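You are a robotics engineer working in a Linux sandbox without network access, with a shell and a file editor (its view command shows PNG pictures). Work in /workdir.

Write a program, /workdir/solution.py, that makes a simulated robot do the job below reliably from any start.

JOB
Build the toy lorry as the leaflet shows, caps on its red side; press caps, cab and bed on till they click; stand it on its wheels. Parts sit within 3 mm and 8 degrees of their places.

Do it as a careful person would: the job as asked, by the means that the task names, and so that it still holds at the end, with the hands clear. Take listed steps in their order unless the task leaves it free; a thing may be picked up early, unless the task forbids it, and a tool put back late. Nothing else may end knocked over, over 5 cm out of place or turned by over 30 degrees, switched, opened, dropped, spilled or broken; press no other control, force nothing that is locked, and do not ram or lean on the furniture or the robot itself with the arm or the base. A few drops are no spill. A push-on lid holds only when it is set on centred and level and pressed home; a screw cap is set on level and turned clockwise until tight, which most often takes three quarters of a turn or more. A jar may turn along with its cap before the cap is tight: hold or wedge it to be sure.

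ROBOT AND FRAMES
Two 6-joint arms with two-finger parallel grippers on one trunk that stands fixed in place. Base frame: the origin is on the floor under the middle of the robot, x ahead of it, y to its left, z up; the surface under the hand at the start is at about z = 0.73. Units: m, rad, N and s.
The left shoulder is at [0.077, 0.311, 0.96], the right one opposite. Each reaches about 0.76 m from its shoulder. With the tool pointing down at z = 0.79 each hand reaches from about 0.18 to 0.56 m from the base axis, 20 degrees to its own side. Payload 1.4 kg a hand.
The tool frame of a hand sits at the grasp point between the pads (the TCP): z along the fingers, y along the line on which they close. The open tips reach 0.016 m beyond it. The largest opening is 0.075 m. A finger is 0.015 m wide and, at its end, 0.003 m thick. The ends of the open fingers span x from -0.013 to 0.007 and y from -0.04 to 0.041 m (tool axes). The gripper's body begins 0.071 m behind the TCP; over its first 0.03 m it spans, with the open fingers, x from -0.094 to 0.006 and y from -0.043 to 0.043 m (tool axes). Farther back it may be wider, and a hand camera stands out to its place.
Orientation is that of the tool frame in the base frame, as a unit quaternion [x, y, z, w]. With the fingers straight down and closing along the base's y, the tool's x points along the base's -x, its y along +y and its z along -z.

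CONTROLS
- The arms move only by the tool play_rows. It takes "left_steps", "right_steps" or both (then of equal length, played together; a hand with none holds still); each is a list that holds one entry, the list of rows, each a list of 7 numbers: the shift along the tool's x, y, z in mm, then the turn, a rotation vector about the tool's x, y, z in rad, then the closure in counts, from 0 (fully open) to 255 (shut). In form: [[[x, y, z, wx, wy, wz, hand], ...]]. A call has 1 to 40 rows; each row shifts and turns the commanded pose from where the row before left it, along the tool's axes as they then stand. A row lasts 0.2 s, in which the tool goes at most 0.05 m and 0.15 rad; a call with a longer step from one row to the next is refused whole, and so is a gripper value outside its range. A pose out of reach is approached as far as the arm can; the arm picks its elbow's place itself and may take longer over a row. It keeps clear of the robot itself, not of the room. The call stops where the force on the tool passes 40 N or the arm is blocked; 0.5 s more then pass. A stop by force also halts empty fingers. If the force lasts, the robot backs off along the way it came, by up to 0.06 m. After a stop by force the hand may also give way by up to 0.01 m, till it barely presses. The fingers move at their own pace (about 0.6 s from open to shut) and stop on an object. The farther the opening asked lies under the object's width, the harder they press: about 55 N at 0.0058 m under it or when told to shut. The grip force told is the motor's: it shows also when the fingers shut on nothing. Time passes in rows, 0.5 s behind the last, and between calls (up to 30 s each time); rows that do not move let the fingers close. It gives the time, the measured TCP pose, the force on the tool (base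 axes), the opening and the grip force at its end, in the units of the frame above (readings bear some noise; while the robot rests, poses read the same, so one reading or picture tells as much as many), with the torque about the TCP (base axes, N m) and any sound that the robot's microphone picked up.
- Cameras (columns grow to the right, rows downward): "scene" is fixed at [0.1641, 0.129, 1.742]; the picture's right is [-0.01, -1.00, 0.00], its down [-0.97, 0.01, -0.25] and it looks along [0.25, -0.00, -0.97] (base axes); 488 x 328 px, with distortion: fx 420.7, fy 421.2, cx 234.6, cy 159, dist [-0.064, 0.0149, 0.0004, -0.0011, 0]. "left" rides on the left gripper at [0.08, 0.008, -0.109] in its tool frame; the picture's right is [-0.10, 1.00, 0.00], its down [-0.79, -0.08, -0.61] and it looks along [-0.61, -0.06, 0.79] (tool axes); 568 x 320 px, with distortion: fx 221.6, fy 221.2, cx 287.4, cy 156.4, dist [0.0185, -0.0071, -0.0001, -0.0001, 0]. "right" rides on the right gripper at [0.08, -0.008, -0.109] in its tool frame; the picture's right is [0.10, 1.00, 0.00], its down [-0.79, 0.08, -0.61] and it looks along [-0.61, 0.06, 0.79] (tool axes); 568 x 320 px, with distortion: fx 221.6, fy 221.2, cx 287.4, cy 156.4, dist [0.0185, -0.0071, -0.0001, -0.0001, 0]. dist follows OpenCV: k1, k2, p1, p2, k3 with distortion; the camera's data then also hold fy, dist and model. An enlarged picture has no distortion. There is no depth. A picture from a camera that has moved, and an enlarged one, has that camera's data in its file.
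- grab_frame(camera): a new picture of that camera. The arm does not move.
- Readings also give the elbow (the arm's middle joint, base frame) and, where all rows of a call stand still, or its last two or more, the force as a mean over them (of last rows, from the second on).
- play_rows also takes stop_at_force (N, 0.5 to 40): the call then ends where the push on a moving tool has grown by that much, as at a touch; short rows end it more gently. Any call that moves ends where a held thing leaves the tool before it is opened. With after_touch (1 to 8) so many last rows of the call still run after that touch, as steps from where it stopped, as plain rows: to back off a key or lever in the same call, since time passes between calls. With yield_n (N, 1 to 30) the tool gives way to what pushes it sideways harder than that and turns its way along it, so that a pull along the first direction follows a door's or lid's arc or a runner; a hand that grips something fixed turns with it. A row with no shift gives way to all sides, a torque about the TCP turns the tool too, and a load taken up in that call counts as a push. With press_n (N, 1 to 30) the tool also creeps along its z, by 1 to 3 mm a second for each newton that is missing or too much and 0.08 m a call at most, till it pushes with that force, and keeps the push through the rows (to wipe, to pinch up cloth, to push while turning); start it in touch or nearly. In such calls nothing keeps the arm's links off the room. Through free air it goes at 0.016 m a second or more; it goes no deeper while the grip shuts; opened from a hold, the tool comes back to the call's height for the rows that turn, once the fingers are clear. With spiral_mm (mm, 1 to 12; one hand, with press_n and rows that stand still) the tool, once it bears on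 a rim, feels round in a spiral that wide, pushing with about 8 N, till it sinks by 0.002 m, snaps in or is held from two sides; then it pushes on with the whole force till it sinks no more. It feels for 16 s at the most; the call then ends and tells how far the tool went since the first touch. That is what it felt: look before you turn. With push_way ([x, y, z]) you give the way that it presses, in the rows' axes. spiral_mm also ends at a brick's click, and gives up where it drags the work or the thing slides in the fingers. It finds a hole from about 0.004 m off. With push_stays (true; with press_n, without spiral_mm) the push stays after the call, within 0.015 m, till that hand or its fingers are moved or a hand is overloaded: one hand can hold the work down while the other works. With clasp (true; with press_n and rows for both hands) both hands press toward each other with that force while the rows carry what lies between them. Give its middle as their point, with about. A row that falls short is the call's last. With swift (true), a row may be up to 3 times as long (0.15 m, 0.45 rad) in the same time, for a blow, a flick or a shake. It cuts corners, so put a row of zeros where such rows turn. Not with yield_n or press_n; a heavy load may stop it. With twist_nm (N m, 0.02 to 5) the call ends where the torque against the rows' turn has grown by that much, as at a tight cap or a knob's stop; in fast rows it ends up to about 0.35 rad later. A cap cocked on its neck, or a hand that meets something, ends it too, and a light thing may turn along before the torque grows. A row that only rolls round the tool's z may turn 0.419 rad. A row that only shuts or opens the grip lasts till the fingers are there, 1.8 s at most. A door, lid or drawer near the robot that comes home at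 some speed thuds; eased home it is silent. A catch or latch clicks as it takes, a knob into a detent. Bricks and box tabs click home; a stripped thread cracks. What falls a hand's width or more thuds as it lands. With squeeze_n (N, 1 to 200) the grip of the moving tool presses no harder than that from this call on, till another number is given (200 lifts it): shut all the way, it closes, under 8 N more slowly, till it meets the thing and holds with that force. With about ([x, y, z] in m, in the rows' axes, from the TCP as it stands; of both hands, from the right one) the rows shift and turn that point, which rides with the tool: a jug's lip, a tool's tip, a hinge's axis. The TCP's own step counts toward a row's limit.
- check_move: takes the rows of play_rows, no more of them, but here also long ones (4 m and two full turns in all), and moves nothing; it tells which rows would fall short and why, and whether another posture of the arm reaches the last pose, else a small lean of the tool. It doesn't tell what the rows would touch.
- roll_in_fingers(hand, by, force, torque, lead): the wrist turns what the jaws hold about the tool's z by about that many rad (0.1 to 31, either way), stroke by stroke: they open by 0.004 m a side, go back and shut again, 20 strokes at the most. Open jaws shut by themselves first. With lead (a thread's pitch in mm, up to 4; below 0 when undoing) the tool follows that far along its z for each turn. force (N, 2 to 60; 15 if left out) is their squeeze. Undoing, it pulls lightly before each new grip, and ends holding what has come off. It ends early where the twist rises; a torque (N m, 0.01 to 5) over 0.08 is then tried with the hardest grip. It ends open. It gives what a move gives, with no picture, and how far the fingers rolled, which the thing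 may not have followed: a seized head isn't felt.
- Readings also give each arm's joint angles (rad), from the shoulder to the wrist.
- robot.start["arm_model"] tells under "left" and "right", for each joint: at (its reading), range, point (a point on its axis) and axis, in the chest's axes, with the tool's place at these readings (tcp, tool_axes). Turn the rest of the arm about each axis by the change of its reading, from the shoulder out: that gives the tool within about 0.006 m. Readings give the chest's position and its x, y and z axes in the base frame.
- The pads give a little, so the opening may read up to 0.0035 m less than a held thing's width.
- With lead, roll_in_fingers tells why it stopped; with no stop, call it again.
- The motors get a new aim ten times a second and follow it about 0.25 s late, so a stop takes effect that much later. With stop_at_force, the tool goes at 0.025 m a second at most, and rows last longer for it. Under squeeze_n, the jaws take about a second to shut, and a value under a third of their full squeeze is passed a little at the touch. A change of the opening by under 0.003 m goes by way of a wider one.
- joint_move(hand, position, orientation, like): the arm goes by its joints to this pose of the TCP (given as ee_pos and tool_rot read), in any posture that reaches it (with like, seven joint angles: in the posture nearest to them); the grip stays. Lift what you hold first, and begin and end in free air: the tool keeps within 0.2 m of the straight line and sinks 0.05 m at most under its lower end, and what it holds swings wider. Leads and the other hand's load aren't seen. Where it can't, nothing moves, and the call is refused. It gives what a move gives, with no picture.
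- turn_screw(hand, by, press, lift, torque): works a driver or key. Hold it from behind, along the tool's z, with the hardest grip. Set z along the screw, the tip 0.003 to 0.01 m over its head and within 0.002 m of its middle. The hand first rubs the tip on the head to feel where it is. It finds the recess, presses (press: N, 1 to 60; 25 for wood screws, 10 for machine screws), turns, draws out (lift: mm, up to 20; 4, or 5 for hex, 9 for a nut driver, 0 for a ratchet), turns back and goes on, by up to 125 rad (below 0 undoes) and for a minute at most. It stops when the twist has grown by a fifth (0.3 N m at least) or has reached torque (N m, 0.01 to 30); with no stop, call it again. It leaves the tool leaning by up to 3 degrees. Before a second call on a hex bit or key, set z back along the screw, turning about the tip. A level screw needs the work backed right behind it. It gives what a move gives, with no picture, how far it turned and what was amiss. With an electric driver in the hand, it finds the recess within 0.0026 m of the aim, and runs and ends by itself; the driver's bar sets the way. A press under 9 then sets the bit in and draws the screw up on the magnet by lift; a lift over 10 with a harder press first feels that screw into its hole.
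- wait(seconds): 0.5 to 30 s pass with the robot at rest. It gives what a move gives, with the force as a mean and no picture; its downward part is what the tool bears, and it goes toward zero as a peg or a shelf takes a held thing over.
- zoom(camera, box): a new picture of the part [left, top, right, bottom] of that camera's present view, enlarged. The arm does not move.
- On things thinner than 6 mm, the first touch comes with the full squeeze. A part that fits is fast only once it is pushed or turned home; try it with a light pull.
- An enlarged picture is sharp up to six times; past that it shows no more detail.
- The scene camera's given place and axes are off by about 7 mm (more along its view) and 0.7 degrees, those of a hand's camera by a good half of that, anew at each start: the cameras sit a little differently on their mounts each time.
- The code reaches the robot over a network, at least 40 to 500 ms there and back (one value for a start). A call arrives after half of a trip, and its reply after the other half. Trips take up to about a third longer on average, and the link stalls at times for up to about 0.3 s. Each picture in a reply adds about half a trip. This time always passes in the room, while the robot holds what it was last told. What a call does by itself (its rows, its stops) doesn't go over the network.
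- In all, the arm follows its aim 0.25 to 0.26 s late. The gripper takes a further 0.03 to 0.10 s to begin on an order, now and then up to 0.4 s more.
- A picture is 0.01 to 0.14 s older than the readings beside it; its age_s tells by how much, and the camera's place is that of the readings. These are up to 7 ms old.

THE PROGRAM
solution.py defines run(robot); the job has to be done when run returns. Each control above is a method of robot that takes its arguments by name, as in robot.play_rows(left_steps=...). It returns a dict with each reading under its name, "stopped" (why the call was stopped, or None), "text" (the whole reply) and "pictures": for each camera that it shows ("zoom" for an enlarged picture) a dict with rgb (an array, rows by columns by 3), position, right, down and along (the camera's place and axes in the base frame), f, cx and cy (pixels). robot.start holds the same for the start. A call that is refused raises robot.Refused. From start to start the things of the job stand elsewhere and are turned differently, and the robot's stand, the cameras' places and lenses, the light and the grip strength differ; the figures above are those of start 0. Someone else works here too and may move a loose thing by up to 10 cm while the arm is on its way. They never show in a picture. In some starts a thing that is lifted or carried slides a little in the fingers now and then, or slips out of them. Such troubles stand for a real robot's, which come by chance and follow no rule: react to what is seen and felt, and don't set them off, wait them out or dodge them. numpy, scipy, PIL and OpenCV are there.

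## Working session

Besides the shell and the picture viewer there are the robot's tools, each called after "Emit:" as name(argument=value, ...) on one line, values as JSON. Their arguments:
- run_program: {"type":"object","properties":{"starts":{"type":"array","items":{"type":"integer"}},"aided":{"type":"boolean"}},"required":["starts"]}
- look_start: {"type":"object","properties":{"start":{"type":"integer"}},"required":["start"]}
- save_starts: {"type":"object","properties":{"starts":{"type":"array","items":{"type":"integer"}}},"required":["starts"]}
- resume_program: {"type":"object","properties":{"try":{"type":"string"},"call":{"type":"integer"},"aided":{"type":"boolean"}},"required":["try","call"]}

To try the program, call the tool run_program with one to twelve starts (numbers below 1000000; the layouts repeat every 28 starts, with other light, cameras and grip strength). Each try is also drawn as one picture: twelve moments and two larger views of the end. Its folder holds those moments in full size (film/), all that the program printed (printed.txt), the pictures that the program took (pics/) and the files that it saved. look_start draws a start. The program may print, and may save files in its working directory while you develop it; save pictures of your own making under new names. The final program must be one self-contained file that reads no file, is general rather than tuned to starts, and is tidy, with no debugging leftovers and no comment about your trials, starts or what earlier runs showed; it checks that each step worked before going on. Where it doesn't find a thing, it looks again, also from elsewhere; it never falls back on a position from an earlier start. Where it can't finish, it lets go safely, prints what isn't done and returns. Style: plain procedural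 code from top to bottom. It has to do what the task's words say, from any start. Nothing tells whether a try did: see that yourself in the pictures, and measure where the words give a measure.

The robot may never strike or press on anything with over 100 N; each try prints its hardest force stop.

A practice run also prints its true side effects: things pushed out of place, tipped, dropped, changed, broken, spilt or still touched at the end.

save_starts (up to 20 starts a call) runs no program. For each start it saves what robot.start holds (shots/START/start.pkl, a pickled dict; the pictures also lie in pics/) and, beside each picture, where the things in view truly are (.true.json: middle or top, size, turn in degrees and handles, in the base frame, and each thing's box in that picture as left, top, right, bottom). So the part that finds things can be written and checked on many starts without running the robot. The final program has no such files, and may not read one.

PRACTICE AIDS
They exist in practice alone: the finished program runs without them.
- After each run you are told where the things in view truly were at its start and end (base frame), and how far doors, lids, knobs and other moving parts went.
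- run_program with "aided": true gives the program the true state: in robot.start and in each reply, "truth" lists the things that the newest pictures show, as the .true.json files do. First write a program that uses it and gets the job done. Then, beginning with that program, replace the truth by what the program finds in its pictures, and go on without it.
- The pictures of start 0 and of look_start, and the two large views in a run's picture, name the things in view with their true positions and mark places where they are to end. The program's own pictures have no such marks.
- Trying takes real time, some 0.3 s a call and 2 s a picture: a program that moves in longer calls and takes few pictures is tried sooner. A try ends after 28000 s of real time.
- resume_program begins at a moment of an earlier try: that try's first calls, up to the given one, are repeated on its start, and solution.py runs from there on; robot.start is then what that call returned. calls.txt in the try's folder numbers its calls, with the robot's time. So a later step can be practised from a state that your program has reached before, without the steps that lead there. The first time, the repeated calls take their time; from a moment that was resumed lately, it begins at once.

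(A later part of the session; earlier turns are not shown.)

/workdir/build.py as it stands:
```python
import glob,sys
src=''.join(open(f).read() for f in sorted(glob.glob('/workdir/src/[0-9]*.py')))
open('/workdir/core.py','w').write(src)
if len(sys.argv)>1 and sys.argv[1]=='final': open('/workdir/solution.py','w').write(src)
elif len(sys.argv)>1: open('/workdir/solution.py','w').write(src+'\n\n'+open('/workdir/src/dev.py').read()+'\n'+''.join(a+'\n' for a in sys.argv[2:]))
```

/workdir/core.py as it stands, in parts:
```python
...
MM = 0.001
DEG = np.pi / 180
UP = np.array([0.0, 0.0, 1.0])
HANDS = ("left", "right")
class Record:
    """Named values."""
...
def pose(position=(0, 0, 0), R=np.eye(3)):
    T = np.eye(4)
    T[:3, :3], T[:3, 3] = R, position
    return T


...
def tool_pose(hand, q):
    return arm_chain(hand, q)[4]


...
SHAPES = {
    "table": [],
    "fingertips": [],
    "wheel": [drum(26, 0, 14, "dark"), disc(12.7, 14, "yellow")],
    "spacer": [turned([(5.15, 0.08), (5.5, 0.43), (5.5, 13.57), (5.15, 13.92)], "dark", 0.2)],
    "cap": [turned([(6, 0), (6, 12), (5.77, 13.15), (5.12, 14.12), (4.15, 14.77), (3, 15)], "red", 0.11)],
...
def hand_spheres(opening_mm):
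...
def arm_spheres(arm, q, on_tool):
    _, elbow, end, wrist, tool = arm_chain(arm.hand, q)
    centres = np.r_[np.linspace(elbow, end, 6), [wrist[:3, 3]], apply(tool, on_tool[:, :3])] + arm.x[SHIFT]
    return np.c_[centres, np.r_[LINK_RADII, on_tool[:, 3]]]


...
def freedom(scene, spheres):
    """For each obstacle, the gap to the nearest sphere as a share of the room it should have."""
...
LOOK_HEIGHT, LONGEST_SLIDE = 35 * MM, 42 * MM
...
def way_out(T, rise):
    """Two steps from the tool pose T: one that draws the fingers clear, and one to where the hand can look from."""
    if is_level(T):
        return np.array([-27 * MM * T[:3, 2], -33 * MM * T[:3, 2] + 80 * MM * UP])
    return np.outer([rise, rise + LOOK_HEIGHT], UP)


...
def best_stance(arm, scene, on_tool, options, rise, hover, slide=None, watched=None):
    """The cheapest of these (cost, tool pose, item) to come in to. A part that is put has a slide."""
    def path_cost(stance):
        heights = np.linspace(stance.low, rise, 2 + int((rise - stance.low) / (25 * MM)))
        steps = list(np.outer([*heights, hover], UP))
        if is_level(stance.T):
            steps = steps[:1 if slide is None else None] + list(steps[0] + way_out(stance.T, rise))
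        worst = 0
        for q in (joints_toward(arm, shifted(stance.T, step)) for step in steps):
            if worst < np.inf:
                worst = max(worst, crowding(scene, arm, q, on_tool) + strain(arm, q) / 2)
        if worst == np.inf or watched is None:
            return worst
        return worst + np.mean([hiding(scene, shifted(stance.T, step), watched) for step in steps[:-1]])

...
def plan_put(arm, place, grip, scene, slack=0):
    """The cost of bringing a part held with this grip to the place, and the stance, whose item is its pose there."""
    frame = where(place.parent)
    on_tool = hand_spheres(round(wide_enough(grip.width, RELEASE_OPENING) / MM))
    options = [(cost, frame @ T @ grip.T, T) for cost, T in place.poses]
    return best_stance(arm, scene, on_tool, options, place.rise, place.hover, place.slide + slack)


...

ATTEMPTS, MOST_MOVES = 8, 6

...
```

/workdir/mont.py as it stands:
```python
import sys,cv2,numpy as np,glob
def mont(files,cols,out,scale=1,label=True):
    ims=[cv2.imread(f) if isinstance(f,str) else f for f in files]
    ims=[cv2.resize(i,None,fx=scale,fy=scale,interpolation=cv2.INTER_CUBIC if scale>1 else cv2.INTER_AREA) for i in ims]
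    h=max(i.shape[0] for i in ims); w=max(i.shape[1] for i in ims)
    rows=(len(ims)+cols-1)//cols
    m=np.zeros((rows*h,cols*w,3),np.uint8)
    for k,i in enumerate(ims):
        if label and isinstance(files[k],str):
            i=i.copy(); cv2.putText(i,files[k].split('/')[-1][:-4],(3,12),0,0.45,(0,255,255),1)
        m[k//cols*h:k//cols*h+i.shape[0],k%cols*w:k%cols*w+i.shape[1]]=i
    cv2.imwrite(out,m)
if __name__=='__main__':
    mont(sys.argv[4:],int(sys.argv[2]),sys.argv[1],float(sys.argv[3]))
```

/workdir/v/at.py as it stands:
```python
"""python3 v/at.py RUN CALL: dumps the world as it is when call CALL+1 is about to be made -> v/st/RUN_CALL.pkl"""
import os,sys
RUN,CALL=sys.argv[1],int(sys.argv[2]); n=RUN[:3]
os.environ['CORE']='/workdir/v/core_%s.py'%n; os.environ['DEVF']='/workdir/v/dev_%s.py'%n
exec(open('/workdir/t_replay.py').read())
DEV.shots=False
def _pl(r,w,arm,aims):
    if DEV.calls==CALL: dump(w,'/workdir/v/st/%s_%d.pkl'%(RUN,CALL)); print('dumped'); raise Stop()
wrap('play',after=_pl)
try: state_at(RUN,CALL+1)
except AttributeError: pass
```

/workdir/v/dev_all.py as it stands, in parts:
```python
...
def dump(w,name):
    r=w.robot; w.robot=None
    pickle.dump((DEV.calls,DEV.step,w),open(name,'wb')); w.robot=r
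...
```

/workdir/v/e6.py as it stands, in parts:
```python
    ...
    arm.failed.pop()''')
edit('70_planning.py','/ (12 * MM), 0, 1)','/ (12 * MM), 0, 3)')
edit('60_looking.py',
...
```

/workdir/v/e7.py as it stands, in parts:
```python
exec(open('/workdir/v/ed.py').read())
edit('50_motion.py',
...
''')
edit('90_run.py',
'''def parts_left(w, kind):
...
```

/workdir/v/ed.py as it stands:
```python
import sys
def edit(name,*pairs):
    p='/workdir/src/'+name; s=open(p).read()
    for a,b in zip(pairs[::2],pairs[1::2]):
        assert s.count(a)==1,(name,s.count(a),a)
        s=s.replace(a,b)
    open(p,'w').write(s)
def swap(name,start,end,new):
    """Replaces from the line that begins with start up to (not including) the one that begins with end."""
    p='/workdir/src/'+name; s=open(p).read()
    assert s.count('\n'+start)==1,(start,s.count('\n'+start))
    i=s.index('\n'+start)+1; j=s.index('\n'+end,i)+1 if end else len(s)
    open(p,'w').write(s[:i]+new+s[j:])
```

```bash
cd /workdir && cat > v/body3.py <<'EOF'
import sys,re,glob,numpy as np
exec(open('/workdir/core.py').read())
np.set_printoptions(precision=0,suppress=True,linewidth=200)
arm0={h:Record(hand=h,x=np.zeros(27)) for h in HANDS}
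boxes=[(pose(s.middle),s.half,s.half[0]*s.is_round,1.0) for s in SHAPES['stand']]
poses,halves,corners,rooms=(np.array(c,float) for c in zip(*boxes))
scene=Record(poses=poses,halves=halves[:,None],corners=corners[:,None],rooms=rooms)
on=hand_spheres(30)
def gaps(hand,q):
    sp=arm_spheres(arm0[hand],q,on)
    g=np.array([freedom(scene,sp[i:i+1]) for i in range(len(sp))])
    g[:3,3:]=1
    i,j=np.unravel_index(g.argmin(),g.shape)
    return g[i,j]/MM,i,j,sp[i,:3]/MM
res=[]
for f in sorted(glob.glob('runs/04[0-8]_*/moves.txt')):
    run=f.split('/')[1]
    try: M=np.loadtxt(f)
    except Exception: continue
    if M.ndim<2: continue
    bad={};cur=None
    for l in open(f'runs/{run}/texts.txt'):
        m=re.match(r'(\d+) (play_rows|joint_move|wait|grab_frame)',l)
        if m: cur=int(m.group(1))
        if "meet the robot's body" in l: bad[cur]=l
    for r in M:
        hand='left' if r[1] else 'right'
        q0,a0,ap,a,q=r[4:34].reshape(5,6)
        T=tool_pose(hand,q)
        if T[0,3]>0.36 and int(r[0]) not in bad: continue
        sp=arm_spheres(arm0[hand],q,on)
        if freedom(scene,sp[3:]).min()>0.035 and int(r[0]) not in bad: continue
        g=gaps(hand,q)
        res.append((g[0],run,int(r[0]),int(r[0]) in bad,g[1],g[2],g[3],q/DEG))
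import pickle; pickle.dump(res,open('v/body3.pkl','wb'))
last=None
for r in sorted(res,key=lambda r:(r[1],r[2])):
    if r[3] or r[0]<14:
        key=(r[1],r[3],round(r[0]/2),r[4])
        if key!=last: print('%5.1f'%r[0],*r[1:])
        last=key
EOF
python3 v/body3.py | head -150
```

```text
  8.3 040_start113 159 False 37 0 [176. 332. 808.] [ 13.  19. 139.  44.  -5.  13.]
 10.1 040_start113 162 False 153 4 [138. 337. 910.] [ 11.  27. 141.  35.  -4.  11.]
  8.1 040_start113 166 False 37 0 [175. 328. 805.] [ 12.  19. 139.  44.  -4.  12.]
  3.4 040_start113 208 True 10 0 [169. 361. 807.] [ 14.  33. 125.  59. -11. -20.]
 13.4 040_start113 219 False 43 0 [178. 363. 800.] [ 14.  37. 126.  53. -12. -20.]
  6.0 040_start130 54 False 154 1 [190.  32. 826.] [-52.  23. 129.   5. -35. -58.]
  2.4 040_start130 57 False 154 1 [190.  31. 820.] [-52.  23. 130.   2. -36. -59.]
  9.5 040_start130 61 False 154 1 [189.  34. 786.] [-52.  30. 132.  -6. -35. -59.]
  8.4 040_start130 62 False 154 1 [189.  33. 787.] [-52.  30. 131.  -5. -35. -59.]
  2.4 040_start132 51 False 154 0 [ 182. -155.  852.] [ 44.  12. 143.  -7.  -1.   5.]
  4.2 040_start132 262 False 154 0 [ 184. -164.  823.] [ 43.  18. 145. -15.  -3.   1.]
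  5.4 040_start132 264 False 154 0 [ 185. -164.  815.] [ 43.  20. 145. -18.  -3.   1.]
 12.4 040_start132 540 False 37 0 [ 180. -135.  804.] [ 36.  33. 121.  50. -17.  38.]
 -2.5 040_start132 566 False 154 0 [ 177. -108.  862.] [ 51.  15. 134.  -3.   2.  11.]
  5.7 040_start132 684 False 154 0 [ 186. -393.  866.] [  1.   7. 154.  13. -10. -55.]
  7.6 040_start132 686 False 154 0 [ 188. -393.  863.] [  1.   8. 154.  11.  -9. -55.]
  6.7 040_start132 688 False 154 0 [ 187. -393.  862.] [  1.   8. 154.  11.  -9. -55.]
  7.3 040_start135 283 False 150 0 [181. 161. 880.] [ 71.  45.  85.  18.  -9. -14.]
 -0.7 040_start135 286 False 150 0 [179. 160. 846.] [ 71.  49.  88.  11. -10. -14.]
  2.0 040_start135 290 False 150 0 [182. 161. 831.] [ 71.  51.  87.   9. -10. -14.]
 -1.0 040_start135 292 False 150 0 [179. 160. 831.] [ 71.  51.  88.  10. -10. -14.]
  1.7 040_start135 293 False 150 0 [182. 161. 832.] [ 71.  51.  88.   9. -10. -14.]
 12.5 044_start140 211 False 153 0 [193. 370. 831.] [ -0.  13. 154.  -4.  14.  42.]
  7.4 044_start140 362 False 153 0 [181. -13. 881.] [-69.  40.  92.  25.   2.   5.]
  3.7 044_start140 365 False 153 0 [184. -14. 848.] [-69.  44.  93.  20.   2.   5.]
  5.2 044_start140 369 False 153 0 [185. -11. 832.] [-69.  46.  94.  17.   2.   6.]
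  4.8 044_start140 371 False 153 0 [185. -14. 834.] [-69.  46.  94.  17.   2.   5.]
  0.7 044_start141 159 True 10 0 [167. 367. 809.] [ 18.  23. 131.  53. -10. -17.]
  2.9 044_start141 163 True 16 0 [170. 367. 810.] [ 18.  23. 131.  52. -10. -18.]
 13.1 044_start141 184 False 73 0 [183. 331. 801.] [  7.  31. 135.  44.   1.  46.]
  8.2 044_start141 191 False 49 0 [175. 334. 803.] [  7.  28. 135.  48.   0.  46.]
  4.9 044_start147 54 False 153 0 [178. 203. 795.] [-38.  12. 167. -50.  18.   9.]
 10.7 044_start147 57 False 158 0 [192. 198. 812.] [-38.  17. 167. -56.  19.   8.]
  9.4 044_start147 59 False 6 0 [216. 176. 896.] [-39.  28. 166. -67.  19.   8.]
  1.8 044_start147 61 False 6 0 [214. 177. 882.] [-39.  35. 166. -76.  19.   8.]
  2.9 044_start147 64 False 153 0 [179. 198. 799.] [-39.  11. 167. -52.  19.   8.]
  8.2 044_start152 248 False 146 0 [182. 254. 881.] [-18. -12. 159.  25.  22.  71.]
  1.7 044_start152 251 False 131 0 [182. 213. 863.] [-17.  -2. 164.   8.  22.  71.]
  2.6 044_start152 253 False 121 0 [183. 184. 865.] [-18.   3. 164.   5.  22.  71.]
  3.7 044_start152 255 False 121 0 [184. 183. 861.] [-18.   5. 164.   2.  22.  71.]
  2.5 044_start152 256 False 121 0 [183. 184. 861.] [-18.   5. 164.   3.  22.  71.]
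  2.8 044_start152 259 False 141 0 [183. 240. 866.] [-18.  -6. 161.  16.  22.  71.]
 13.6 044_start152 309 False 154 0 [188. 328. 882.] [ 19.   3. 147.   8.  -1. -10.]
  9.1 044_start152 312 False 154 0 [189. 329. 845.] [ 19.  12. 150.  -3.  -1. -10.]
  8.2 044_start152 314 False 154 0 [188. 330. 835.] [ 19.  14. 150.  -6.  -2. -10.]
  3.7 046_start169 169 True 16 0 [170. 363. 810.] [ 17.  23. 132.  52. -11. -24.]
 12.9 046_start169 173 False 79 0 [183. 363. 802.] [ 16.  31. 134.  43. -11. -25.]
  7.5 046_start169 180 False 55 0 [175. 361. 805.] [ 16.  28. 134.  47. -11. -25.]
  5.8 046_start175 52 False 153 0 [179. 202. 795.] [-38.  12. 167. -51.  19.   8.]
 13.2 046_start175 55 False 158 0 [194. 196. 812.] [-38.  17. 167. -57.  19.   8.]
 10.5 046_start175 57 False 6 0 [216. 177. 898.] [-38.  27. 167. -67.  19.   8.]
  5.1 046_start175 59 False 6 0 [216. 176. 885.] [-38.  34. 166. -74.  19.   8.]
  4.7 046_start175 61 False 6 0 [216. 176. 885.] [-39.  34. 166. -74.  19.   8.]
  2.9 046_start175 62 False 153 0 [180. 199. 801.] [-38.  10. 167. -50.  19.   8.]
  4.0 046_start175 63 False 153 0 [182. 198. 801.] [-39.  10. 167. -51.  19.   8.]
  7.0 046_start180 252 False 146 0 [182. 254. 879.] [-18. -11. 159.  24.  22.  71.]
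  4.4 046_start180 255 False 131 0 [184. 211. 863.] [-18.  -1. 163.   9.  22.  72.]
  2.7 046_start180 257 False 121 0 [183. 185. 866.] [-17.   3. 163.   5.  22.  72.]
  3.8 046_start180 259 False 121 0 [184. 185. 861.] [-17.   5. 164.   3.  23.  72.]
  4.7 046_start180 262 False 141 0 [185. 240. 865.] [-17.  -5. 161.  15.  23.  72.]
 13.8 046_start182 239 False 154 0 [190. 243. 879.] [ -2.   4. 148.  11.  -9. -31.]
 11.9 046_start182 246 False 154 0 [192. 243. 832.] [ -2.  16. 151.  -4.  -9. -31.]
  2.4 047_start197 184 True 10 0 [169. 357. 813.] [ 11.  26. 129.  56. -12. -20.]
  2.2 047_start197 188 False 10 0 [169. 357. 813.] [ 11.  26. 129.  57. -11. -20.]
  2.1 047_start197 190 True 10 0 [169. 357. 813.] [ 11.  26. 129.  56. -11. -20.]
  2.1 047_start197 191 False 10 0 [169. 357. 813.] [ 11.  26. 129.  56. -11. -20.]
  2.7 047_start197 209 True 7 0 [168. 341. 807.] [  9.  26. 130.  56.  -0.  44.]
  9.3 047_start197 220 False 49 0 [178. 333. 806.] [  7.  32. 131.  51.  -0.  42.]
  5.8 047_start214 51 False 154 1 [190.  34. 826.] [-52.  23. 129.   4. -35. -58.]
  1.2 047_start214 54 False 154 1 [189.  31. 820.] [-52.  23. 130.   2. -35. -59.]
  8.4 047_start214 58 False 154 1 [187.  33. 786.] [-52.  30. 131.  -5. -35. -59.]
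 -0.5 047_start216 51 False 154 0 [ 180. -157.  852.] [ 44.  11. 143.  -8.  -1.   5.]
 -1.1 047_start216 59 False 154 0 [ 179. -157.  809.] [ 44.  22. 145. -20.  -1.   5.]
 -3.8 047_start216 265 False 154 0 [ 176. -157.  859.] [ 44.   9. 144.  -6.  -1.   6.]
 -1.3 047_start216 268 False 154 0 [ 179. -155.  823.] [ 44.  19. 144. -15.  -1.   5.]
 -0.7 047_start216 270 False 154 0 [ 179. -154.  814.] [ 44.  20. 145. -19.  -1.   6.]
 -2.0 047_start216 272 False 154 0 [ 178. -156.  810.] [ 44.  22. 145. -19.  -1.   6.]
  8.3 047_start216 683 False 154 0 [ 170. -397.  888.] [ -1.  17. 145.  33. -10. -55.]
  2.1 047_start216 685 False 154 0 [ 168. -398.  882.] [ -1.  18. 146.  32. -10. -55.]
  3.6 047_start216 688 False 154 0 [ 170. -396.  883.] [ -1.  18. 146.  32. -11. -55.]
 12.6 047_start217 39 False 31 1 [188.  11. 799.] [-47.  37. 109.  43.  24. -67.]
 10.2 047_start217 364 False 153 0 [182. 265. 883.] [-38.  26. 138.  25.  -3.  24.]
  6.7 047_start219 259 False 150 0 [181. 161. 879.] [ 71.  45.  85.  17.  -9. -14.]
  0.3 047_start219 262 False 150 0 [180. 163. 845.] [ 71.  49.  87.  11.  -9. -14.]
  2.2 047_start219 267 False 150 0 [182. 163. 831.] [ 71.  51.  87.  10. -10. -14.]
  3.0 047_start219 269 False 150 0 [183. 163. 832.] [ 71.  51.  87.  10. -10. -14.]
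  2.6 047_start219 270 False 150 0 [183. 161. 855.] [ 71.  48.  86.  14. -10. -14.]
 12.8 047_start219 327 False 154 0 [ 193. -189.  856.] [ 33.   8. 146.  -7.   2.   6.]
  1.3 048_start141 159 True 10 0 [167. 366. 809.] [ 17.  23. 131.  53. -10. -18.]
  3.4 048_start141 163 True 16 0 [169. 365. 807.] [ 17.  24. 132.  52. -10. -19.]
  2.7 048_start141 176 False 16 0 [169. 365. 807.] [ 17.  24. 132.  52. -10. -19.]
  3.4 048_start141 179 True 16 0 [168. 365. 806.] [ 17.  24. 132.  51. -10. -19.]
  2.8 048_start141 180 False 22 0 [170. 365. 810.] [ 17.  24. 132.  51. -10. -19.]
  2.6 048_start141 181 True 22 0 [170. 366. 810.] [ 16.  24. 132.  51. -10. -15.]
  2.6 048_start141 185 False 22 0 [170. 366. 810.] [ 16.  24. 132.  51. -10. -16.]
  3.6 048_start141 187 True 19 0 [169. 332. 806.] [ 10.  25. 133.  51.  -2.  28.]
  3.6 048_start141 188 False 19 0 [169. 332. 806.] [  9.  25. 133.  51.  -2.  28.]
  3.9 048_start141 231 True 19 0 [171. 331. 808.] [  6.  28. 131.  54.   0.  42.]
  3.8 048_start141 235 False 19 0 [171. 330. 808.] [  6.  28. 131.  54.   0.  42.]
  6.5 048_start141 255 False 31 0 [172. 365. 804.] [ 24.  30. 129.  53.   1.  -0.]
  0.8 048_start197 159 True 10 0 [167. 368. 810.] [ 17.  22. 131.  53. -10. -18.]
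  0.6 048_start197 165 False 10 0 [166. 368. 808.] [ 18.  23. 131.  53. -10. -18.]
  0.6 048_start197 167 True 16 0 [167. 367. 811.] [ 18.  23. 132.  53. -10. -18.]
  0.7 048_start197 168 False 16 0 [168. 367. 811.] [ 17.  23. 132.  53. -10. -18.]
  3.6 048_start197 186 True 13 0 [170. 340. 809.] [  9.  22. 133.  54.   1.  47.]
  3.9 048_start197 203 False 13 0 [170. 340. 807.] [  9.  23. 134.  53.   0.  47.]
  3.7 048_start197 206 True 13 0 [169. 340. 807.] [  9.  23. 134.  53.   0.  47.]
  2.6 048_start197 207 False 19 0 [170. 339. 810.] [  9.  23. 134.  53.   1.  47.]
  1.2 048_start197 208 True 19 0 [168. 338. 810.] [  9.  23. 134.  53.   0.  44.]
  6.5 048_start197 210 False 19 0 [173. 340. 807.] [  9.  23. 134.  51.  -0.  44.]
  2.4 048_start197 236 True 10 0 [169. 355. 813.] [ 12.  31. 125.  60. -10. -21.]
  2.3 048_start197 253 False 10 0 [168. 355. 807.] [ 13.  32. 126.  58. -10. -21.]
  2.4 048_start197 256 True 10 0 [167. 355. 806.] [ 13.  32. 126.  58. -10. -21.]
  1.5 048_start197 257 False 16 0 [168. 356. 810.] [ 13.  32. 126.  58. -10. -21.]
  1.5 048_start197 258 True 16 0 [168. 357. 809.] [ 13.  32. 126.  58. -10. -20.]
  1.7 048_start197 275 False 16 0 [168. 357. 809.] [ 13.  32. 126.  58. -10. -20.]
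  1.8 048_start197 278 True 16 0 [168. 357. 809.] [ 13.  32. 126.  58. -10. -20.]
  6.5 048_start197 279 False 16 0 [172. 354. 805.] [ 13.  32. 126.  57.  -9. -20.]
  7.4 048_start197 307 True 13 0 [173. 330. 806.] [ 11.  32. 126.  58.   1.  32.]
 13.2 048_start197 318 False 37 0 [177. 335. 799.] [ 13.  37. 126.  55.   1.  34.]
  1.4 048_start225 159 True 10 0 [168. 370. 812.] [ 18.  23. 131.  54. -10. -17.]
  1.5 048_start225 163 False 10 0 [168. 370. 812.] [ 18.  23. 131.  54. -10. -17.]
  1.4 048_start225 165 True 10 0 [168. 370. 812.] [ 18.  23. 131.  54. -10. -17.]
  1.4 048_start225 166 False 10 0 [168. 371. 812.] [ 18.  23. 131.  54. -10. -17.]
  3.5 048_start225 184 True 13 0 [169. 338. 807.] [  8.  23. 133.  53.   0.  47.]
 12.7 048_start225 188 False 73 0 [183. 332. 803.] [  7.  31. 135.  44.   0.  46.]
  6.1 048_start225 195 False 49 0 [174. 334. 805.] [  7.  27. 135.  48.   0.  46.]
  1.7 048_start244 52 False 154 0 [ 182. -155.  847.] [ 44.  13. 143.  -8.   0.   5.]
 -0.5 048_start244 55 False 154 0 [ 180. -153.  840.] [ 45.  14. 143. -11.  -0.   5.]
 -1.1 048_start244 57 False 154 0 [ 179. -155.  816.] [ 44.  20. 145. -18.  -0.   5.]
  0.4 048_start244 59 False 154 0 [ 180. -156.  808.] [ 44.  22. 145. -20.  -0.   5.]
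  1.5 048_start244 61 False 154 0 [ 181. -156.  808.] [ 44.  22. 145. -20.   0.   5.]
 -1.8 048_start244 62 False 154 0 [ 178. -155.  857.] [ 45.  10. 143.  -6.  -1.   5.]
  2.3 048_start244 260 False 154 0 [ 182. -159.  856.] [ 44.  10. 143.  -6.  -2.   3.]
 -0.6 048_start244 263 False 154 0 [ 179. -156.  824.] [ 44.  18. 144. -15.  -1.   5.]
 -1.1 048_start244 267 False 154 0 [ 179. -154.  810.] [ 44.  22. 145. -19.  -1.   5.]
  0.3 048_start244 268 False 154 0 [ 180. -155.  810.] [ 44.  22. 145. -19.  -1.   5.]
 -1.3 048_start244 587 False 154 0 [ 179. -105.  862.] [ 51.  16. 133.  -2.   3.  11.]
 -3.1 048_start244 592 False 154 0 [ 177. -105.  817.] [ 51.  25. 136. -14.   3.  12.]
 -0.7 048_start244 595 False 154 0 [ 179. -101.  812.] [ 51.  26. 135. -14.   3.  12.]
 -2.5 048_start244 597 False 154 0 [ 178. -104.  812.] [ 51.  26. 136. -14.   3.  12.]
 -3.4 048_start244 600 False 154 0 [ 177. -105.  842.] [ 51.  20. 135.  -7.   4.  12.]
  5.1 048_start244 695 False 154 0 [ 185. -391.  867.] [  1.   7. 154.  12.  -9. -54.]
  3.7 048_start244 697 False 154 0 [ 184. -392.  863.] [  1.   8. 154.  11.  -9. -54.]
  9.6 048_start244 698 False 154 0 [ 190. -391.  861.] [  1.   9. 153.  10.  -9. -54.]
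  4.5 048_start244 700 False 154 0 [ 185. -390.  863.] [  2.   8. 154.  10.  -9. -53.]
 12.1 048_start244 703 False 154 0 [ 192. -391.  863.] [  2.   9. 153.  11.  -9. -54.]
  6.9 048_start244 704 False 154 0 [ 187. -391.  863.] [  1.   7. 154.  11.  -9. -54.]
 13.0 048_start245 39 False 31 1 [188.  12. 797.] [-48.  39. 106.  46.  24. -63.]
```

```bash
cd /workdir && for f in runs/04[0-8]_*/log.txt; do s=${f#*start}; s=${s%%/*}; grep PICK $f | tr -d '[]' | awk -v s=$s '$6<235 {print s%28, s, $4,$5,$6,$7,$(NF-1)}'; done | sort -n | uniq; cat t_plan.py | head -40; grep -n -B12 -A22 "SETBACK the cab does not go on" runs/048_start245/log.txt | cut -c1-220 | tail -5
```

```text
0 140 cap left 233.5 -123.7 0.0
1 113 chassis right 222.2 -604.9 1.7
1 113 chassis right 231.7 -605.9 1.7
1 113 spacer left 171.8 347.6 14.0
1 113 spacer left 172. 347.6 0.0
1 141 bed right 222.8 -319.1 0.0
1 141 bed right 224.3 -318.2 0.0
1 141 spacer left 172.7 347.6 12.0
1 141 spacer left 173.5 347.8 14.0
1 141 spacer left 173.7 348.3 14.0
1 141 spacer left 173.8 348.4 14.0
1 141 spacer left 174. 348.1 14.0
1 141 spacer left 174.1 348.7 14.0
1 169 bed right 226.1 -318.6 0.0
1 169 spacer left 174. 348.3 14.0
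1 197 bed right 225. -317.7 0.0
1 197 bed right 226.4 -319.3 0.0
1 197 spacer left 172.8 348.3 14.0
1 197 spacer left 172.8 348.6 14.0
1 197 spacer left 173.3 348.4 6.0
1 197 spacer left 173.5 346.7 6.0
1 197 spacer left 173.5 349.1 14.0
1 197 spacer left 173.8 348.9 14.0
1 197 spacer left 173.9 346.8 14.0
1 197 spacer left 174.7 349.1 4.0
1 225 bed right 224.5 -318.1 0.0
1 225 spacer left 173.6 349. 14.0
1 225 spacer left 173.7 349.1 14.0
9 121 cap left 227.8 -186. 0.0
9 177 cap left 230. -189.7 0.0
11 151 spacer left 196.1 51.3 0.0
11 151 wheel left 211.1 190.4 0.0
11 179 spacer left 196.7 52.6 0.0
11 179 wheel left 211.8 191. 0.0
11 207 spacer left 195.9 48.6 0.0
11 207 spacer left 196.1 50.4 0.0
11 207 wheel left 208.4 187.4 0.0
11 207 wheel left 209.8 189.3 0.0
11 235 spacer left 196.1 51.9 0.0
11 235 wheel left 210.6 190.9 0.0
12 152 spacer left 221.2 232. 0.0
12 180 spacer left 219.3 230.4 0.0
13 125 wheel left 199.7 5.4 0.0
13 209 wheel left 200. 4.7 0.0
13 237 wheel left 199.8 6.3 0.0
20 132 cap right 184.7 -119.9 0.0
20 216 bed right 164.4 -315.7 14.0
20 216 cap right 185. -118.4 0.0
20 244 cap right 185.8 -121.1 0.0
21 133 wheel left 194.4 -5.9 4.0
21 133 wheel right 215. 212.2 0.0
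21 217 wheel left 194. -6.3 4.0
21 217 wheel left 216.1 213.4 0.0
21 245 wheel left 194.1 -6.8 4.0
21 245 wheel right 214.8 211.4 0.0
23 135 spacer right 226.4 191.2 0.0
23 219 spacer right 226.1 191.6 0.0
24 136 spacer left 196.5 -168.7 0.0
24 220 spacer left 196.6 -169.5 0.0
24 248 spacer left 196.4 -168.4 0.0
from t_off import *
import time
def truth_world(s):
    w=Record(things=[],arms={},P=np.zeros((48,48)),busy=None,variety=0,dice=np.random.default_rng(0),on_deck=[],last_seen={},setbacks=0,sought=list(PARTS),rests={k:[resting(k)] for k in PARTS})
    for k,h in enumerate(HANDS):
        w.busy=w.arms[h]=Record(kind='arm',hand=h,x=np.zeros(27),rows=np.arange(27)+27*k,q=PARKED*[OUTWARD[h],1,1,1,1,1],opening=0.0,failed=[])
    start_filter(w); w.table=add_thing(w,'table',None,pose((0,0,.73)),spread(0,0)); add_thing(w,'stand',None,np.eye(4),spread(0,0))
    T=truth(s); ax=[t for t in T if t['name']=='steel axle']; c=np.mean([t['centre'] for t in ax],0)
    w.jig=add_thing(w,'jig',w.table,pose((c[0],c[1],0),turn_z(ax[0]['yaw']*DEG)),spread(0,0))
    w.axles=[add_thing(w,'axle',w.jig,pose((x*AXLE_X,0,JIG_TOP)),spread(0,0)) for x in (-1,1)]
    add_thing(w,'leaflet',w.table,w.jig.T@pose((0,0.15,0),turn_x(LEAFLET_SLOPE)),spread(0,0))
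    for t in T:
        k=NAMES.get(t['name'])
        if k and k!='axle': add_thing(w,k,w.table,pose((*t['centre'][:2],0),turn_z(t['yaw']*DEG)),spread(0,0)).__dict__.update(direction=99,seen=9)
    for p in {1:[(0.175,0.348)],5:[(0.533,0.026)],6:[(0.532,0.074)]}.get(s,[]): add_thing(w,'spacer',w.table,pose((*p,0)),spread(0,0)).seen=9
    w.bench=ConvexHull(np.vstack([corners_of(t,where(t)) for t in children(w,w.table) if t.kind!='leaflet'])[:,:2]).equations
    return w
OUT=[]
def fake_carry(w,m):
    c,st=plan_pick(m.arm,m.thing,m.grip,scene_at(w,m.arm,m.thing)); c2,s2=plan_put(m.arm,m.place,m.grip,obstacles(w,m.arm,ROOM_TO_WORK,[base_of(w,m.place.parent)],[m.thing]))
    OUT.append('%s%s:%s%.0f%s/l%.0f'%(m.thing.kind[:3],'>T(%.2f,%.2f)'%tuple(s2.item[:2,3]) if m.place.parent is w.table else '',m.arm.hand[0].upper(),m.cost,'w' if m.grip.cost>=4 else '',np.arccos(-st.T[2,2])/DEG))
    w.busy=m.arm; seat(w,m.thing,m.place.parent,s2.item,spread(0,0))
    if m.place.parent is not w.table: w.brought=s2.item; w.heard='snap'
core.shows_as_lorry=lambda w,c:(model_lorry(w,c),True)[1]; core.carry_out=fake_carry; core.look_for=lambda w,t:True; core.search=lambda *a:None; core.measure_all=core.picture=lambda *a:None
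if __name__=='__main__':
  for s in [int(a) for a in sys.argv[1:]] or range(14):
    w=truth_world(s); t0=time.time(); OUT.clear()
    for name,step,*d in leaflet_steps()[1:]:
        w.brought,w.heard=None,''
        try: step(w,*d)
        except Setback as e: OUT.append('-' if 'to be seen' in str(e) else 'FAIL(%s)'%e)
    print(s,' '.join(OUT),'%.0fs'%(time.time()-t0),flush=True)
360- 592   929 PUT cab on chassis
361- 594   932  at lean 1 q [64. 65. 35. 81. -3. 67.] | cab+0.98/0.4 bed+0.99/0.9 jig+1.00/0.8 whe+0.81/0.5 whe+1.00/1.0
362- 599   937  in h29 miss [-1.1 -1.1 -1. ]  err[ 0.2  0.  -0.3] tilt0/0 | cab+0.99/0.5 bed+0.98/1.0 cha+1.00/0.7 whe+0.81/0.8 whe+1.00/1.2 cap+1.00/0.9
363- 601   939  in h18 miss [0.2 1.7 2.1]  err[-0.1  0.2 -0.4] tilt1/0 | cab+0.97/0.8 bed+0.96/0.5 whe+0.86/0.4 whe+1.00/0.7 cap+1.00/0.5
364- 603   940  in h12 miss [0.6 1.8 4.1]  err[-0.6  0.1 -0.4] tilt1/0 | cab+0.93/0.7 whe+0.90/1.1 whe+1.00/0.3 cap+1.00/0.3
```

```bash
cd /workdir && awk '/STEP 14/{p=1} /STEP 15/{p=0} p' runs/048_start245/log.txt | cut -c1-210
```

```text
 493   805 STEP 14 fit_on_deck cab cpu 359
 493   805 MOVE cost 2.5 ('cab', 'chassis') cpu 0
 493   805 PICK cab right [ 283.8 -263.7  730. ] up [-0. -0.  1.] dir 386 gripcost 0.0 w46
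 496   811  at lean 10 q [  5.   0. 136.  40.   6.  59.] | cab+0.53/1.8 jig+0.99/1.2
 497   811  check True tool z 118 | cab+0.50/1.6
 499   814  check True tool z 82 | cab+0.49/0.9
 501   816  check True tool z 41 | cab+0.48/1.2
 502   818  settled 1 [ 0.9  0.2 -0.3]
 503   818  check True tool z 37 | cab+0.48/0.5
 503   818  settled 0 [ 0.2 -0.3  0. ]
 506   823  held 45.199999999999996 [-0.5 -0.   0.3] [0.1 0.1 0.1] (1.0, 0.56, 0.68)
 506   823 PUT cab on chassis
 508   827  at lean 10 q [68. 58. 48. 72.  7. 70.] | cab+1.00/0.5 bed+0.97/1.8 jig+1.00/1.3
 513   830  in h29 miss [-0.1  0.  -1. ]  err[-0.8  0.9  0.7] tilt0/0 | cab+1.00/0.3 bed+0.98/0.8
 515   832  in h18 miss [-1.9  1.6  2.5]  err[-1.   1.2  0.2] tilt1/0 | bed+0.98/1.1
 517   834  in h12 miss [-0.6  1.7  2.8]  err[-1.4  1.1  0.8] tilt1/0 | cha+1.00/1.7
 521   839  in h29 miss [-1.  -0.4  2.7]  err[-0.9  1.3  1. ] tilt0/0 | bed+0.98/0.7
 523   841  in h18 miss [ 1.  -1.3 -1.5]  err[-1.9  1.2  1.1] tilt0/0 | bed+0.98/0.8
 525   842  in h12 miss [0.8 0.9 5.6]  err[-0.7  0.9 -0. ] tilt1/0 | cha+1.00/0.9
 529   846  in h29 miss [-0.2 -1.3 -1.9]  err[-0.8  0.3  0.5] tilt1/0 | cab+1.00/0.4 bed+0.98/0.9
 531   849  in h18 miss [-1.5 -1.1 -0.6]  err[-0.4  0.   0.2] tilt0/0 | bed+0.98/0.4
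 533   850  in h12 miss [-0.9 -0.2  0.3]  err[-1.   0.2  0.3] tilt1/0 | cha+1.00/0.9
 537   855  in h29 miss [-0.9 -1.   2.4]  err[-1.  -0.   0.2] tilt1/0 | bed+0.98/1.0
 539   856  in h18 miss [-0.1  0.3 -1.2]  err[-0.9 -0.4  0.8] tilt1/0 | bed+0.98/0.7
 541   858  in h12 miss [-0.2 -0.1 -0.3]  err[-0.8 -0.1  0.9] tilt1/0 | cha+1.00/0.5
 545   862  in h29 miss [-0.5 -2.6 -3.3]  err[-1.4 -0.4  0.9] tilt1/0 | cab+1.00/0.2 bed+0.98/0.6
 547   864  in h18 miss [0.9 2.2 4.4]  err[-0.9 -0.3  0.2] tilt1/0 | cha+1.00/0.5
 549   866  in h12 miss [0.8 1.8 3.1]  err[-0.8  0.   0.5] tilt1/0 | cha+1.00/0.3
 553   871  in h29 miss [-0.7 -3.  -4.6]  err[-1.1  0.   1.2] tilt1/0 | cab+1.00/0.2 bed+0.97/0.4
 555   873  in h18 miss [0.8 2.1 4.7]  err[-0.8 -0.3  0.9] tilt1/0 | cha+1.00/0.1
 557   874  in h12 miss [0.2 0.3 1.5]  err[-1.2 -0.4  1.1] tilt1/0 | cha+1.00/0.4
 557   874 SETBACK the cab does not go on
 558   876  push 0 F [ 0.  -1.  -0.2] at [53.  -0.8 29.5]
 559   878 PUT cab on table
 561   883  at lean 10 q [ 11.  20. 123.  36.   8.  73.] | cab+0.95/0.7 jig+1.00/1.1
 564   885  in h32 miss [0.4 0.8 2.5]  | cab+0.99/1.1
 566   887  in h10 miss [-0.5 -0.9 -0.3]  | cab+1.00/0.4
 568   890  push 0 F [-2.7 -0.2  2.6] at 
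 575   904  look_for chassis True [278.3 165.5  15.7] bed+0.98/0.9 cha+0.73/1.7 whe+0.90/1.0 spa-0.64/0.1 spa-0.58/0.4 whe-0.61/1.2 whe+0.83/0.4 spa+0.67/0.2 spa-0.50/0.6 whe-0.54/1.1 cap+1.00/0.9
 575   904 MOVE cost 7.9 ('cab', 'chassis') cpu 0
 575   904 PICK cab right [ 350. -225.  730.] up [0. 0. 1.] dir 1193 gripcost 0.0 w46
 579   914  at lean 0 q [  6.  19. 115.  49.  -3.  68.] | cab+0.51/0.4 jig+1.00/0.8
 580   914  check True tool z 118 | cab+0.45/0.7
 582   917  check True tool z 84 | cab+0.44/1.0
 584   920  check True tool z 42 | cab+0.45/0.7
 588   924  settled 4 [ 1.6 -0.9  0.4]
 589   924  check True tool z 36 | cab+0.45/1.4
 589   924  settled 0 [ 0.1 -0.1  0.4]
 592   929  held 45.199999999999996 [-0.5 -0.  -0.2] [-0.  -0.5 -0.1] (1.0, 1.21, 0.76)
 592   929 PUT cab on chassis
 594   932  at lean 1 q [64. 65. 35. 81. -3. 67.] | cab+0.98/0.4 bed+0.99/0.9 jig+1.00/0.8 whe+0.81/0.5 whe+1.00/1.0
 599   937  in h29 miss [-1.1 -1.1 -1. ]  err[ 0.2  0.  -0.3] tilt0/0 | cab+0.99/0.5 bed+0.98/1.0 cha+1.00/0.7 whe+0.81/0.8 whe+1.00/1.2 cap+1.00/0.9
 601   939  in h18 miss [0.2 1.7 2.1]  err[-0.1  0.2 -0.4] tilt1/0 | cab+0.97/0.8 bed+0.96/0.5 whe+0.86/0.4 whe+1.00/0.7 cap+1.00/0.5
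 603   940  in h12 miss [0.6 1.8 4.1]  err[-0.6  0.1 -0.4] tilt1/0 | cab+0.93/0.7 whe+0.90/1.1 whe+1.00/0.3 cap+1.00/0.3
 606   944  settled 3 [0.5 0.5 1.8]
 607   945 HEARD heard: snap
 608   947  push 0 F [-2.  -4.2 -0.8] at [52.1 -0.6 18.9]
 609   948  push 0 F [-0.7 -1.1 -0.2] at 
```

```bash
cd /workdir && python3 mont.py v/m.png 2 0.9 runs/048_start245/o0513.jpg runs/048_start245/o0515.jpg runs/048_start245/o0517.jpg runs/048_start245/o0603.jpg && sed -n 1,199p src/40_vision.py | grep -n "def outline" -A48
```

```text
88:def outline(view, thing, M, solids):
89-    """The visible outline: points, normals and which shape each belongs to; and the share that is visible."""
90-    found, total = [], 0
91-    own = [(s, s.planes @ inverse(M)) for s in thing.shapes if s.planes is not None]
92-    for number, s in enumerate(thing.shapes):
93-        drawn = s.tone and shape_outline(view, s, M)
94-        if not drawn:
95-            continue
96-        points, normals = drawn
97-        beside = [rays(view, pixels(view, points) + k * normals) * points[:, 2:] for k in (-2, 2)]
98-        keep = np.ones(len(points), bool)
99-        for other, planes in own:
100-            if other is not s and s.facing is None:
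101-                keep &= ~crossed(beside[1], planes, 9)
102-        total += keep.sum()
103-        keep &= in_view(view, pixels(view, points), 4)
104-        for planes in solids:
105-            keep &= ~crossed(beside[1], planes) & ~crossed(beside[0], planes, 0.97)
106-        found.append((points[keep], normals[keep], np.full(keep.sum(), number)))
107-    if not found:
108-        return np.zeros((0, 3)), np.zeros((0, 2)), np.zeros(0, int), 0.0
109-    points, normals, numbers = (np.concatenate(part) for part in zip(*found))
110-    return points, normals, numbers, len(points) / max(total, 1)
111-
112-
113-def edge_profiles(view, thing, points, normals, numbers, reach):
114-    """Across each outline point, from -reach to reach pixels: how like its edge it looks, and the colour slope."""
115-    across = np.arange(-reach - 2, reach + 3)[:, None, None] * normals[:, None, None]
116-    along = np.array([-1.5, 0, 1.5])[:, None] * (normals[:, ::-1] * [1, -1])[:, None, None]
117-    rgb = colours(view, pixels(view, points)[:, None, None] + across + along).mean(2)
118-    score = np.zeros((len(points), 2 * reach + 1))
119-    for number in np.unique(numbers):
120-        tone, own = thing.shapes[number].tone, numbers == number
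121-        level = np.array([tone_of(cue, rgb[own]) for cue in CUES.get(tone, [tone])])
122-        score[own] = (level[..., :-4] + 2 * level[..., 1:-3] - 2 * level[..., 3:-1] - level[..., 4:]).max(0) / 3
123-    slope = norm(rgb[:, 3:-1] - rgb[:, 1:-3])
124-    return np.maximum(score, 0) / (abs(score) + 0.08), slope
125-
126-
127-def best_shift(score, normals, reach):
128-    """The shift in the picture that lays the most outline points on edges."""
129-    steps = np.arange(-reach, reach + 1)
130-    shifts = np.stack(np.meshgrid(steps, steps), -1).reshape(-1, 2)
131-    shifts = shifts[norm(shifts) <= reach]
132-    places = np.rint(shifts @ normals.T).astype(int) + reach
133-    total = score[np.arange(len(normals)), places].mean(1) * (1 - 0.15 * (norm(shifts) / reach)**2)
134-    return shifts[total.argmax()]
135-
136-
```

View /workdir/v/m.png

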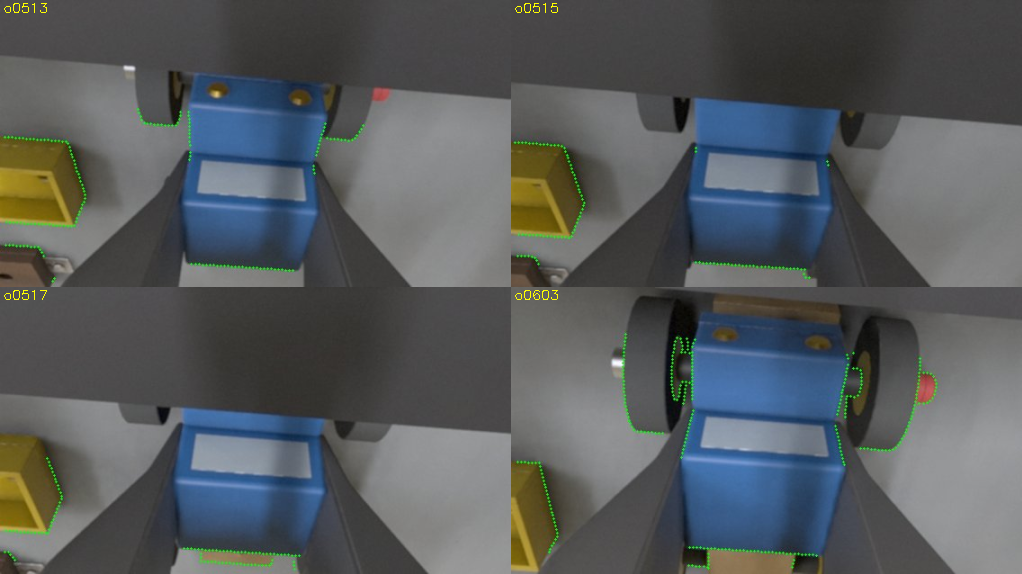

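```bash
cd /workdir && cp -r src src_bak11
cat > v/e8.py <<'EOF'
exec(open('/workdir/v/ed.py').read())
edit('70_planning.py',
'''    """Two steps from the tool pose T: one that draws the fingers clear, and one to where the hand can look from."""
''','''    """Two steps from the tool pose T: one that draws the fingers clear, and one to where the hand can look from.

    Close to the robot, that is a little ahead, so as to pass the edge of its stand."""
''',
'''    return np.outer([rise, rise + LOOK_HEIGHT], UP)
''','''    return np.array([(0, 0, rise), (np.clip(0.205 - T[0, 3], 0, 30 * MM), 0, rise + LOOK_HEIGHT)])
''',
'''            steps = steps[:1 if slide is None else None] + list(steps[0] + way_out(stance.T, rise))
''','''            steps = steps[:1 if slide is None else None] + list(steps[0] + way_out(stance.T, rise))
        elif slide is None:
            steps[-1] = way_out(stance.T, rise)[1]
''',
'''    return best_stance(arm, scene, on_tool, options, place.rise, place.hover, place.slide + slack)
''','''    pegs = (frame @ place.poses[0][1])[:3, 3] if place.parent.kind == "chassis" else None
    return best_stance(arm, scene, on_tool, options, place.rise, place.hover, place.slide + slack, pegs)
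''')
edit('90_run.py','ATTEMPTS, MOST_MOVES = 8, 6','ATTEMPTS, MOST_MOVES = 12, 6')
EOF
cp core.py v/core_before.py; python3 v/e8.py && python3 build.py && head -20 t_off.py; ls shots | tr '\n' ' '; export OMP_NUM_THREADS=1; (timeout 550 python3 t_plan.py 1 > v/p0.txt 2>&1 &  timeout 550 python3 t_plan.py 21 > v/p1.txt 2>&1; wait); cat v/p0.txt v/p1.txt
```

```text
from core import *
import core,pickle,sys,json,glob,time
from mont import mont
from t_dim import draw,NAMES
np.set_printoptions(precision=3,suppress=True,linewidth=200)
STARTS=[0,1,2,3,5,6,7,8,10,11,13]
def load(s):
    log=pickle.load(open(glob.glob(f'runs/01[23]_start{s}/log.pkl')[0],'rb'))
    w=Record(things=[],arms={},P=np.zeros((48,48)))
    for k,h in enumerate(HANDS):
        w.arms[h]=Record(kind='arm',hand=h,x=np.zeros(24),rows=np.arange(24)+24*k,q=PARKED*[OUTWARD[h],1,1,1,1,1],mount=[l for l in log if l['h']==h][0]['mount'],gains=np.ones(3),opening=0.0)
    start_filter(w); w.table=add_thing(w,'table',None,pose((0,0,.73)),spread(0,0)); add_thing(w,'stand',None,np.eye(4),spread(0,0))
    views=[];tips=[]
    for h in HANDS:
        L=[l for l in log if l['h']==h]; arm=w.arms[h]
        mk=lambda l:Record(arm=arm,q=l['q'],rgb=(l['rgb']*arm.gains).astype(np.float32),f=l['f'],centre=l['centre'],opening=l['opening'])
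        balance_colours(mk(L[1])); tips.append(mk(L[0])); views+=[mk(l) for l in L[1:]]
    return w,tips,views
def truth(s):
    T={}
0 1 10 11 12 13 15 2 20 21 22 23 24 25 26 27 3 4 5 6 7 8 9 1 whe:R5/l40 whe:R3/l30 spa:L3/l20 spa:L2/l20 cha:R24/l10 spa:L24/l30 spa:L24/l30 whe:L1/l20 whe:L1/l20 cap:L1/l20 cap:R2/l20 cha>T(0.32,-0.03):R28w/l87 cab:R2/l10 bed:R4/l10 45s
21 whe:R3/l20 whe:R3/l20 spa:R2/l20 spa:R2/l30 cha>T(0.35,0.08):R36/l20 cha:L24/l10 spa:L1/l20 spa:R3/l30 whe:R8/l20 whe:R12/l30 cap:R1/l20 cap:R1/l20 bed>T(0.32,0.00):R34/l10 cha>T(0.28,0.14):L32w/l87 cab:R3/l0 bed:L2/l10 167s
```

```bash
cd /workdir && export OMP_NUM_THREADS=1; (timeout 550 python3 v/at.py 047_start207 410 > v/p0.txt 2>&1 &  timeout 550 python3 v/at.py 047_start211 427 > v/p1.txt 2>&1; wait); tail -n 3 v/p0.txt v/p1.txt; ls v/st; sed -n 403,413p runs/047_start207/calls.txt | cut -c1-100;  sed -n 423,433p runs/047_start211/calls.txt | cut -c1-100
```

```text
==> v/p0.txt <==
dumped

==> v/p1.txt <==
dumped
022_start1_333.pkl
022_start1_335.pkl
022_start1_342.pkl
022_start6_255.pkl
022_start6_258.pkl
022_start6_260.pkl
022_start6_263.pkl
026_start12_196.pkl
026_start12_199.pkl
026_start12_200.pkl
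026_start12_202.pkl
026_start12_211.pkl
026_start12_214.pkl
040_start113_447.pkl
047_start207_410.pkl
047_start211_427.pkl
403 547.9 s play_rows
404 548.0 s zoom
405 548.6 s zoom
406 580.1 s play_rows
407 583.4 s play_rows
408 583.5 s zoom
409 584.6 s zoom
410 587.2 s play_rows
411 587.4 s zoom
412 589.0 s play_rows
413 590.3 s play_rows
423 592.5 s play_rows
424 592.6 s zoom
425 593.2 s zoom
426 625.0 s play_rows
427 627.5 s play_rows
428 627.7 s zoom
429 628.4 s zoom
430 630.7 s play_rows
431 630.8 s zoom
432 632.5 s play_rows
433 634.0 s play_rows
```

```bash
cd /workdir && python3 build.py dev "RESUME='../v/st/047_start207_410.pkl'" && cp core.py v/core_049.py && cp src/dev.py v/dev_049.py
```

```text
(no output)
```

Emit:
resume_program(try="047_start207", call=410, aided=true)

```text
start 207: the program ran to its end; ended at 889 s after 164 calls; force stops 0; side effects: none; picture: runs/049_start207/film.png
truly, at the start (base frame, m): lorry chassis middle [0.375, 0.002, 0.742], turned 58.0 degrees; steel axle middle [0.555, 0.081, 0.799], turned -45.0 degrees; toy wheel middle [0.511, -0.23, 0.737], turned -128.0 degrees; short spacer middle [0.548, 0.162, 0.737], turned 88.0 degrees; toy wheel middle [0.213, 0.19, 0.737], turned -145.0 degrees; steel axle middle [0.633, 0.004, 0.799], turned -45.0 degrees; toy wheel middle [0.406, -0.121, 0.737], turned -105.0 degrees; short spacer middle [0.456, 0.124, 0.737], turned 170.0 degrees; toy wheel middle [0.337, 0.134, 0.737], turned 64.0 degrees; short spacer middle [0.369, 0.333, 0.737], turned 176.0 degrees; red cap middle [0.697, -0.33, 0.737], turned 163.0 degrees; red cap middle [0.629, -0.099, 0.737], turned -18.0 degrees; lorry cab middle [0.508, -0.025, 0.755], turned -22.0 degrees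; load bed middle [0.775, -0.241, 0.744], turned 60.0 degrees
truly, at the end (base frame, m): lorry chassis middle [0.366, 0.004, 0.758], turned 60.0 degrees; steel axle middle [0.393, 0.052, 0.755], turned -119.0 degrees; toy wheel middle [0.376, -0.065, 0.756], turned -120.0 degrees; short spacer middle [0.312, -0.029, 0.755], turned 60.0 degrees; toy wheel middle [0.432, 0.03, 0.756], turned -120.0 degrees; short spacer middle [0.419, 0.037, 0.755], turned -119.0 degrees; steel axle middle [0.338, -0.043, 0.755], turned -120.0 degrees; toy wheel middle [0.3, -0.022, 0.756], turned -120.0 degrees; short spacer middle [0.367, 0.066, 0.755], turned 60.0 degrees; toy wheel middle [0.355, 0.073, 0.756], turned 60.0 degrees; short spacer middle [0.364, -0.059, 0.755], turned 60.0 degrees; red cap middle [0.444, 0.023, 0.755], turned 61.0 degrees; red cap middle [0.388, -0.073, 0.755], turned -120.0 degrees; lorry cab middle [0.393, 0.05, 0.789], turned 60.0 degrees; load bed middle [0.35, -0.025, 0.778], turned 60.0 degrees; small enamel tin middle [0.389, 0.658, 0.766], turned -45.0 degrees
Setback: the cab is not where it was.
The lorry is built and stands on its wheels.
```

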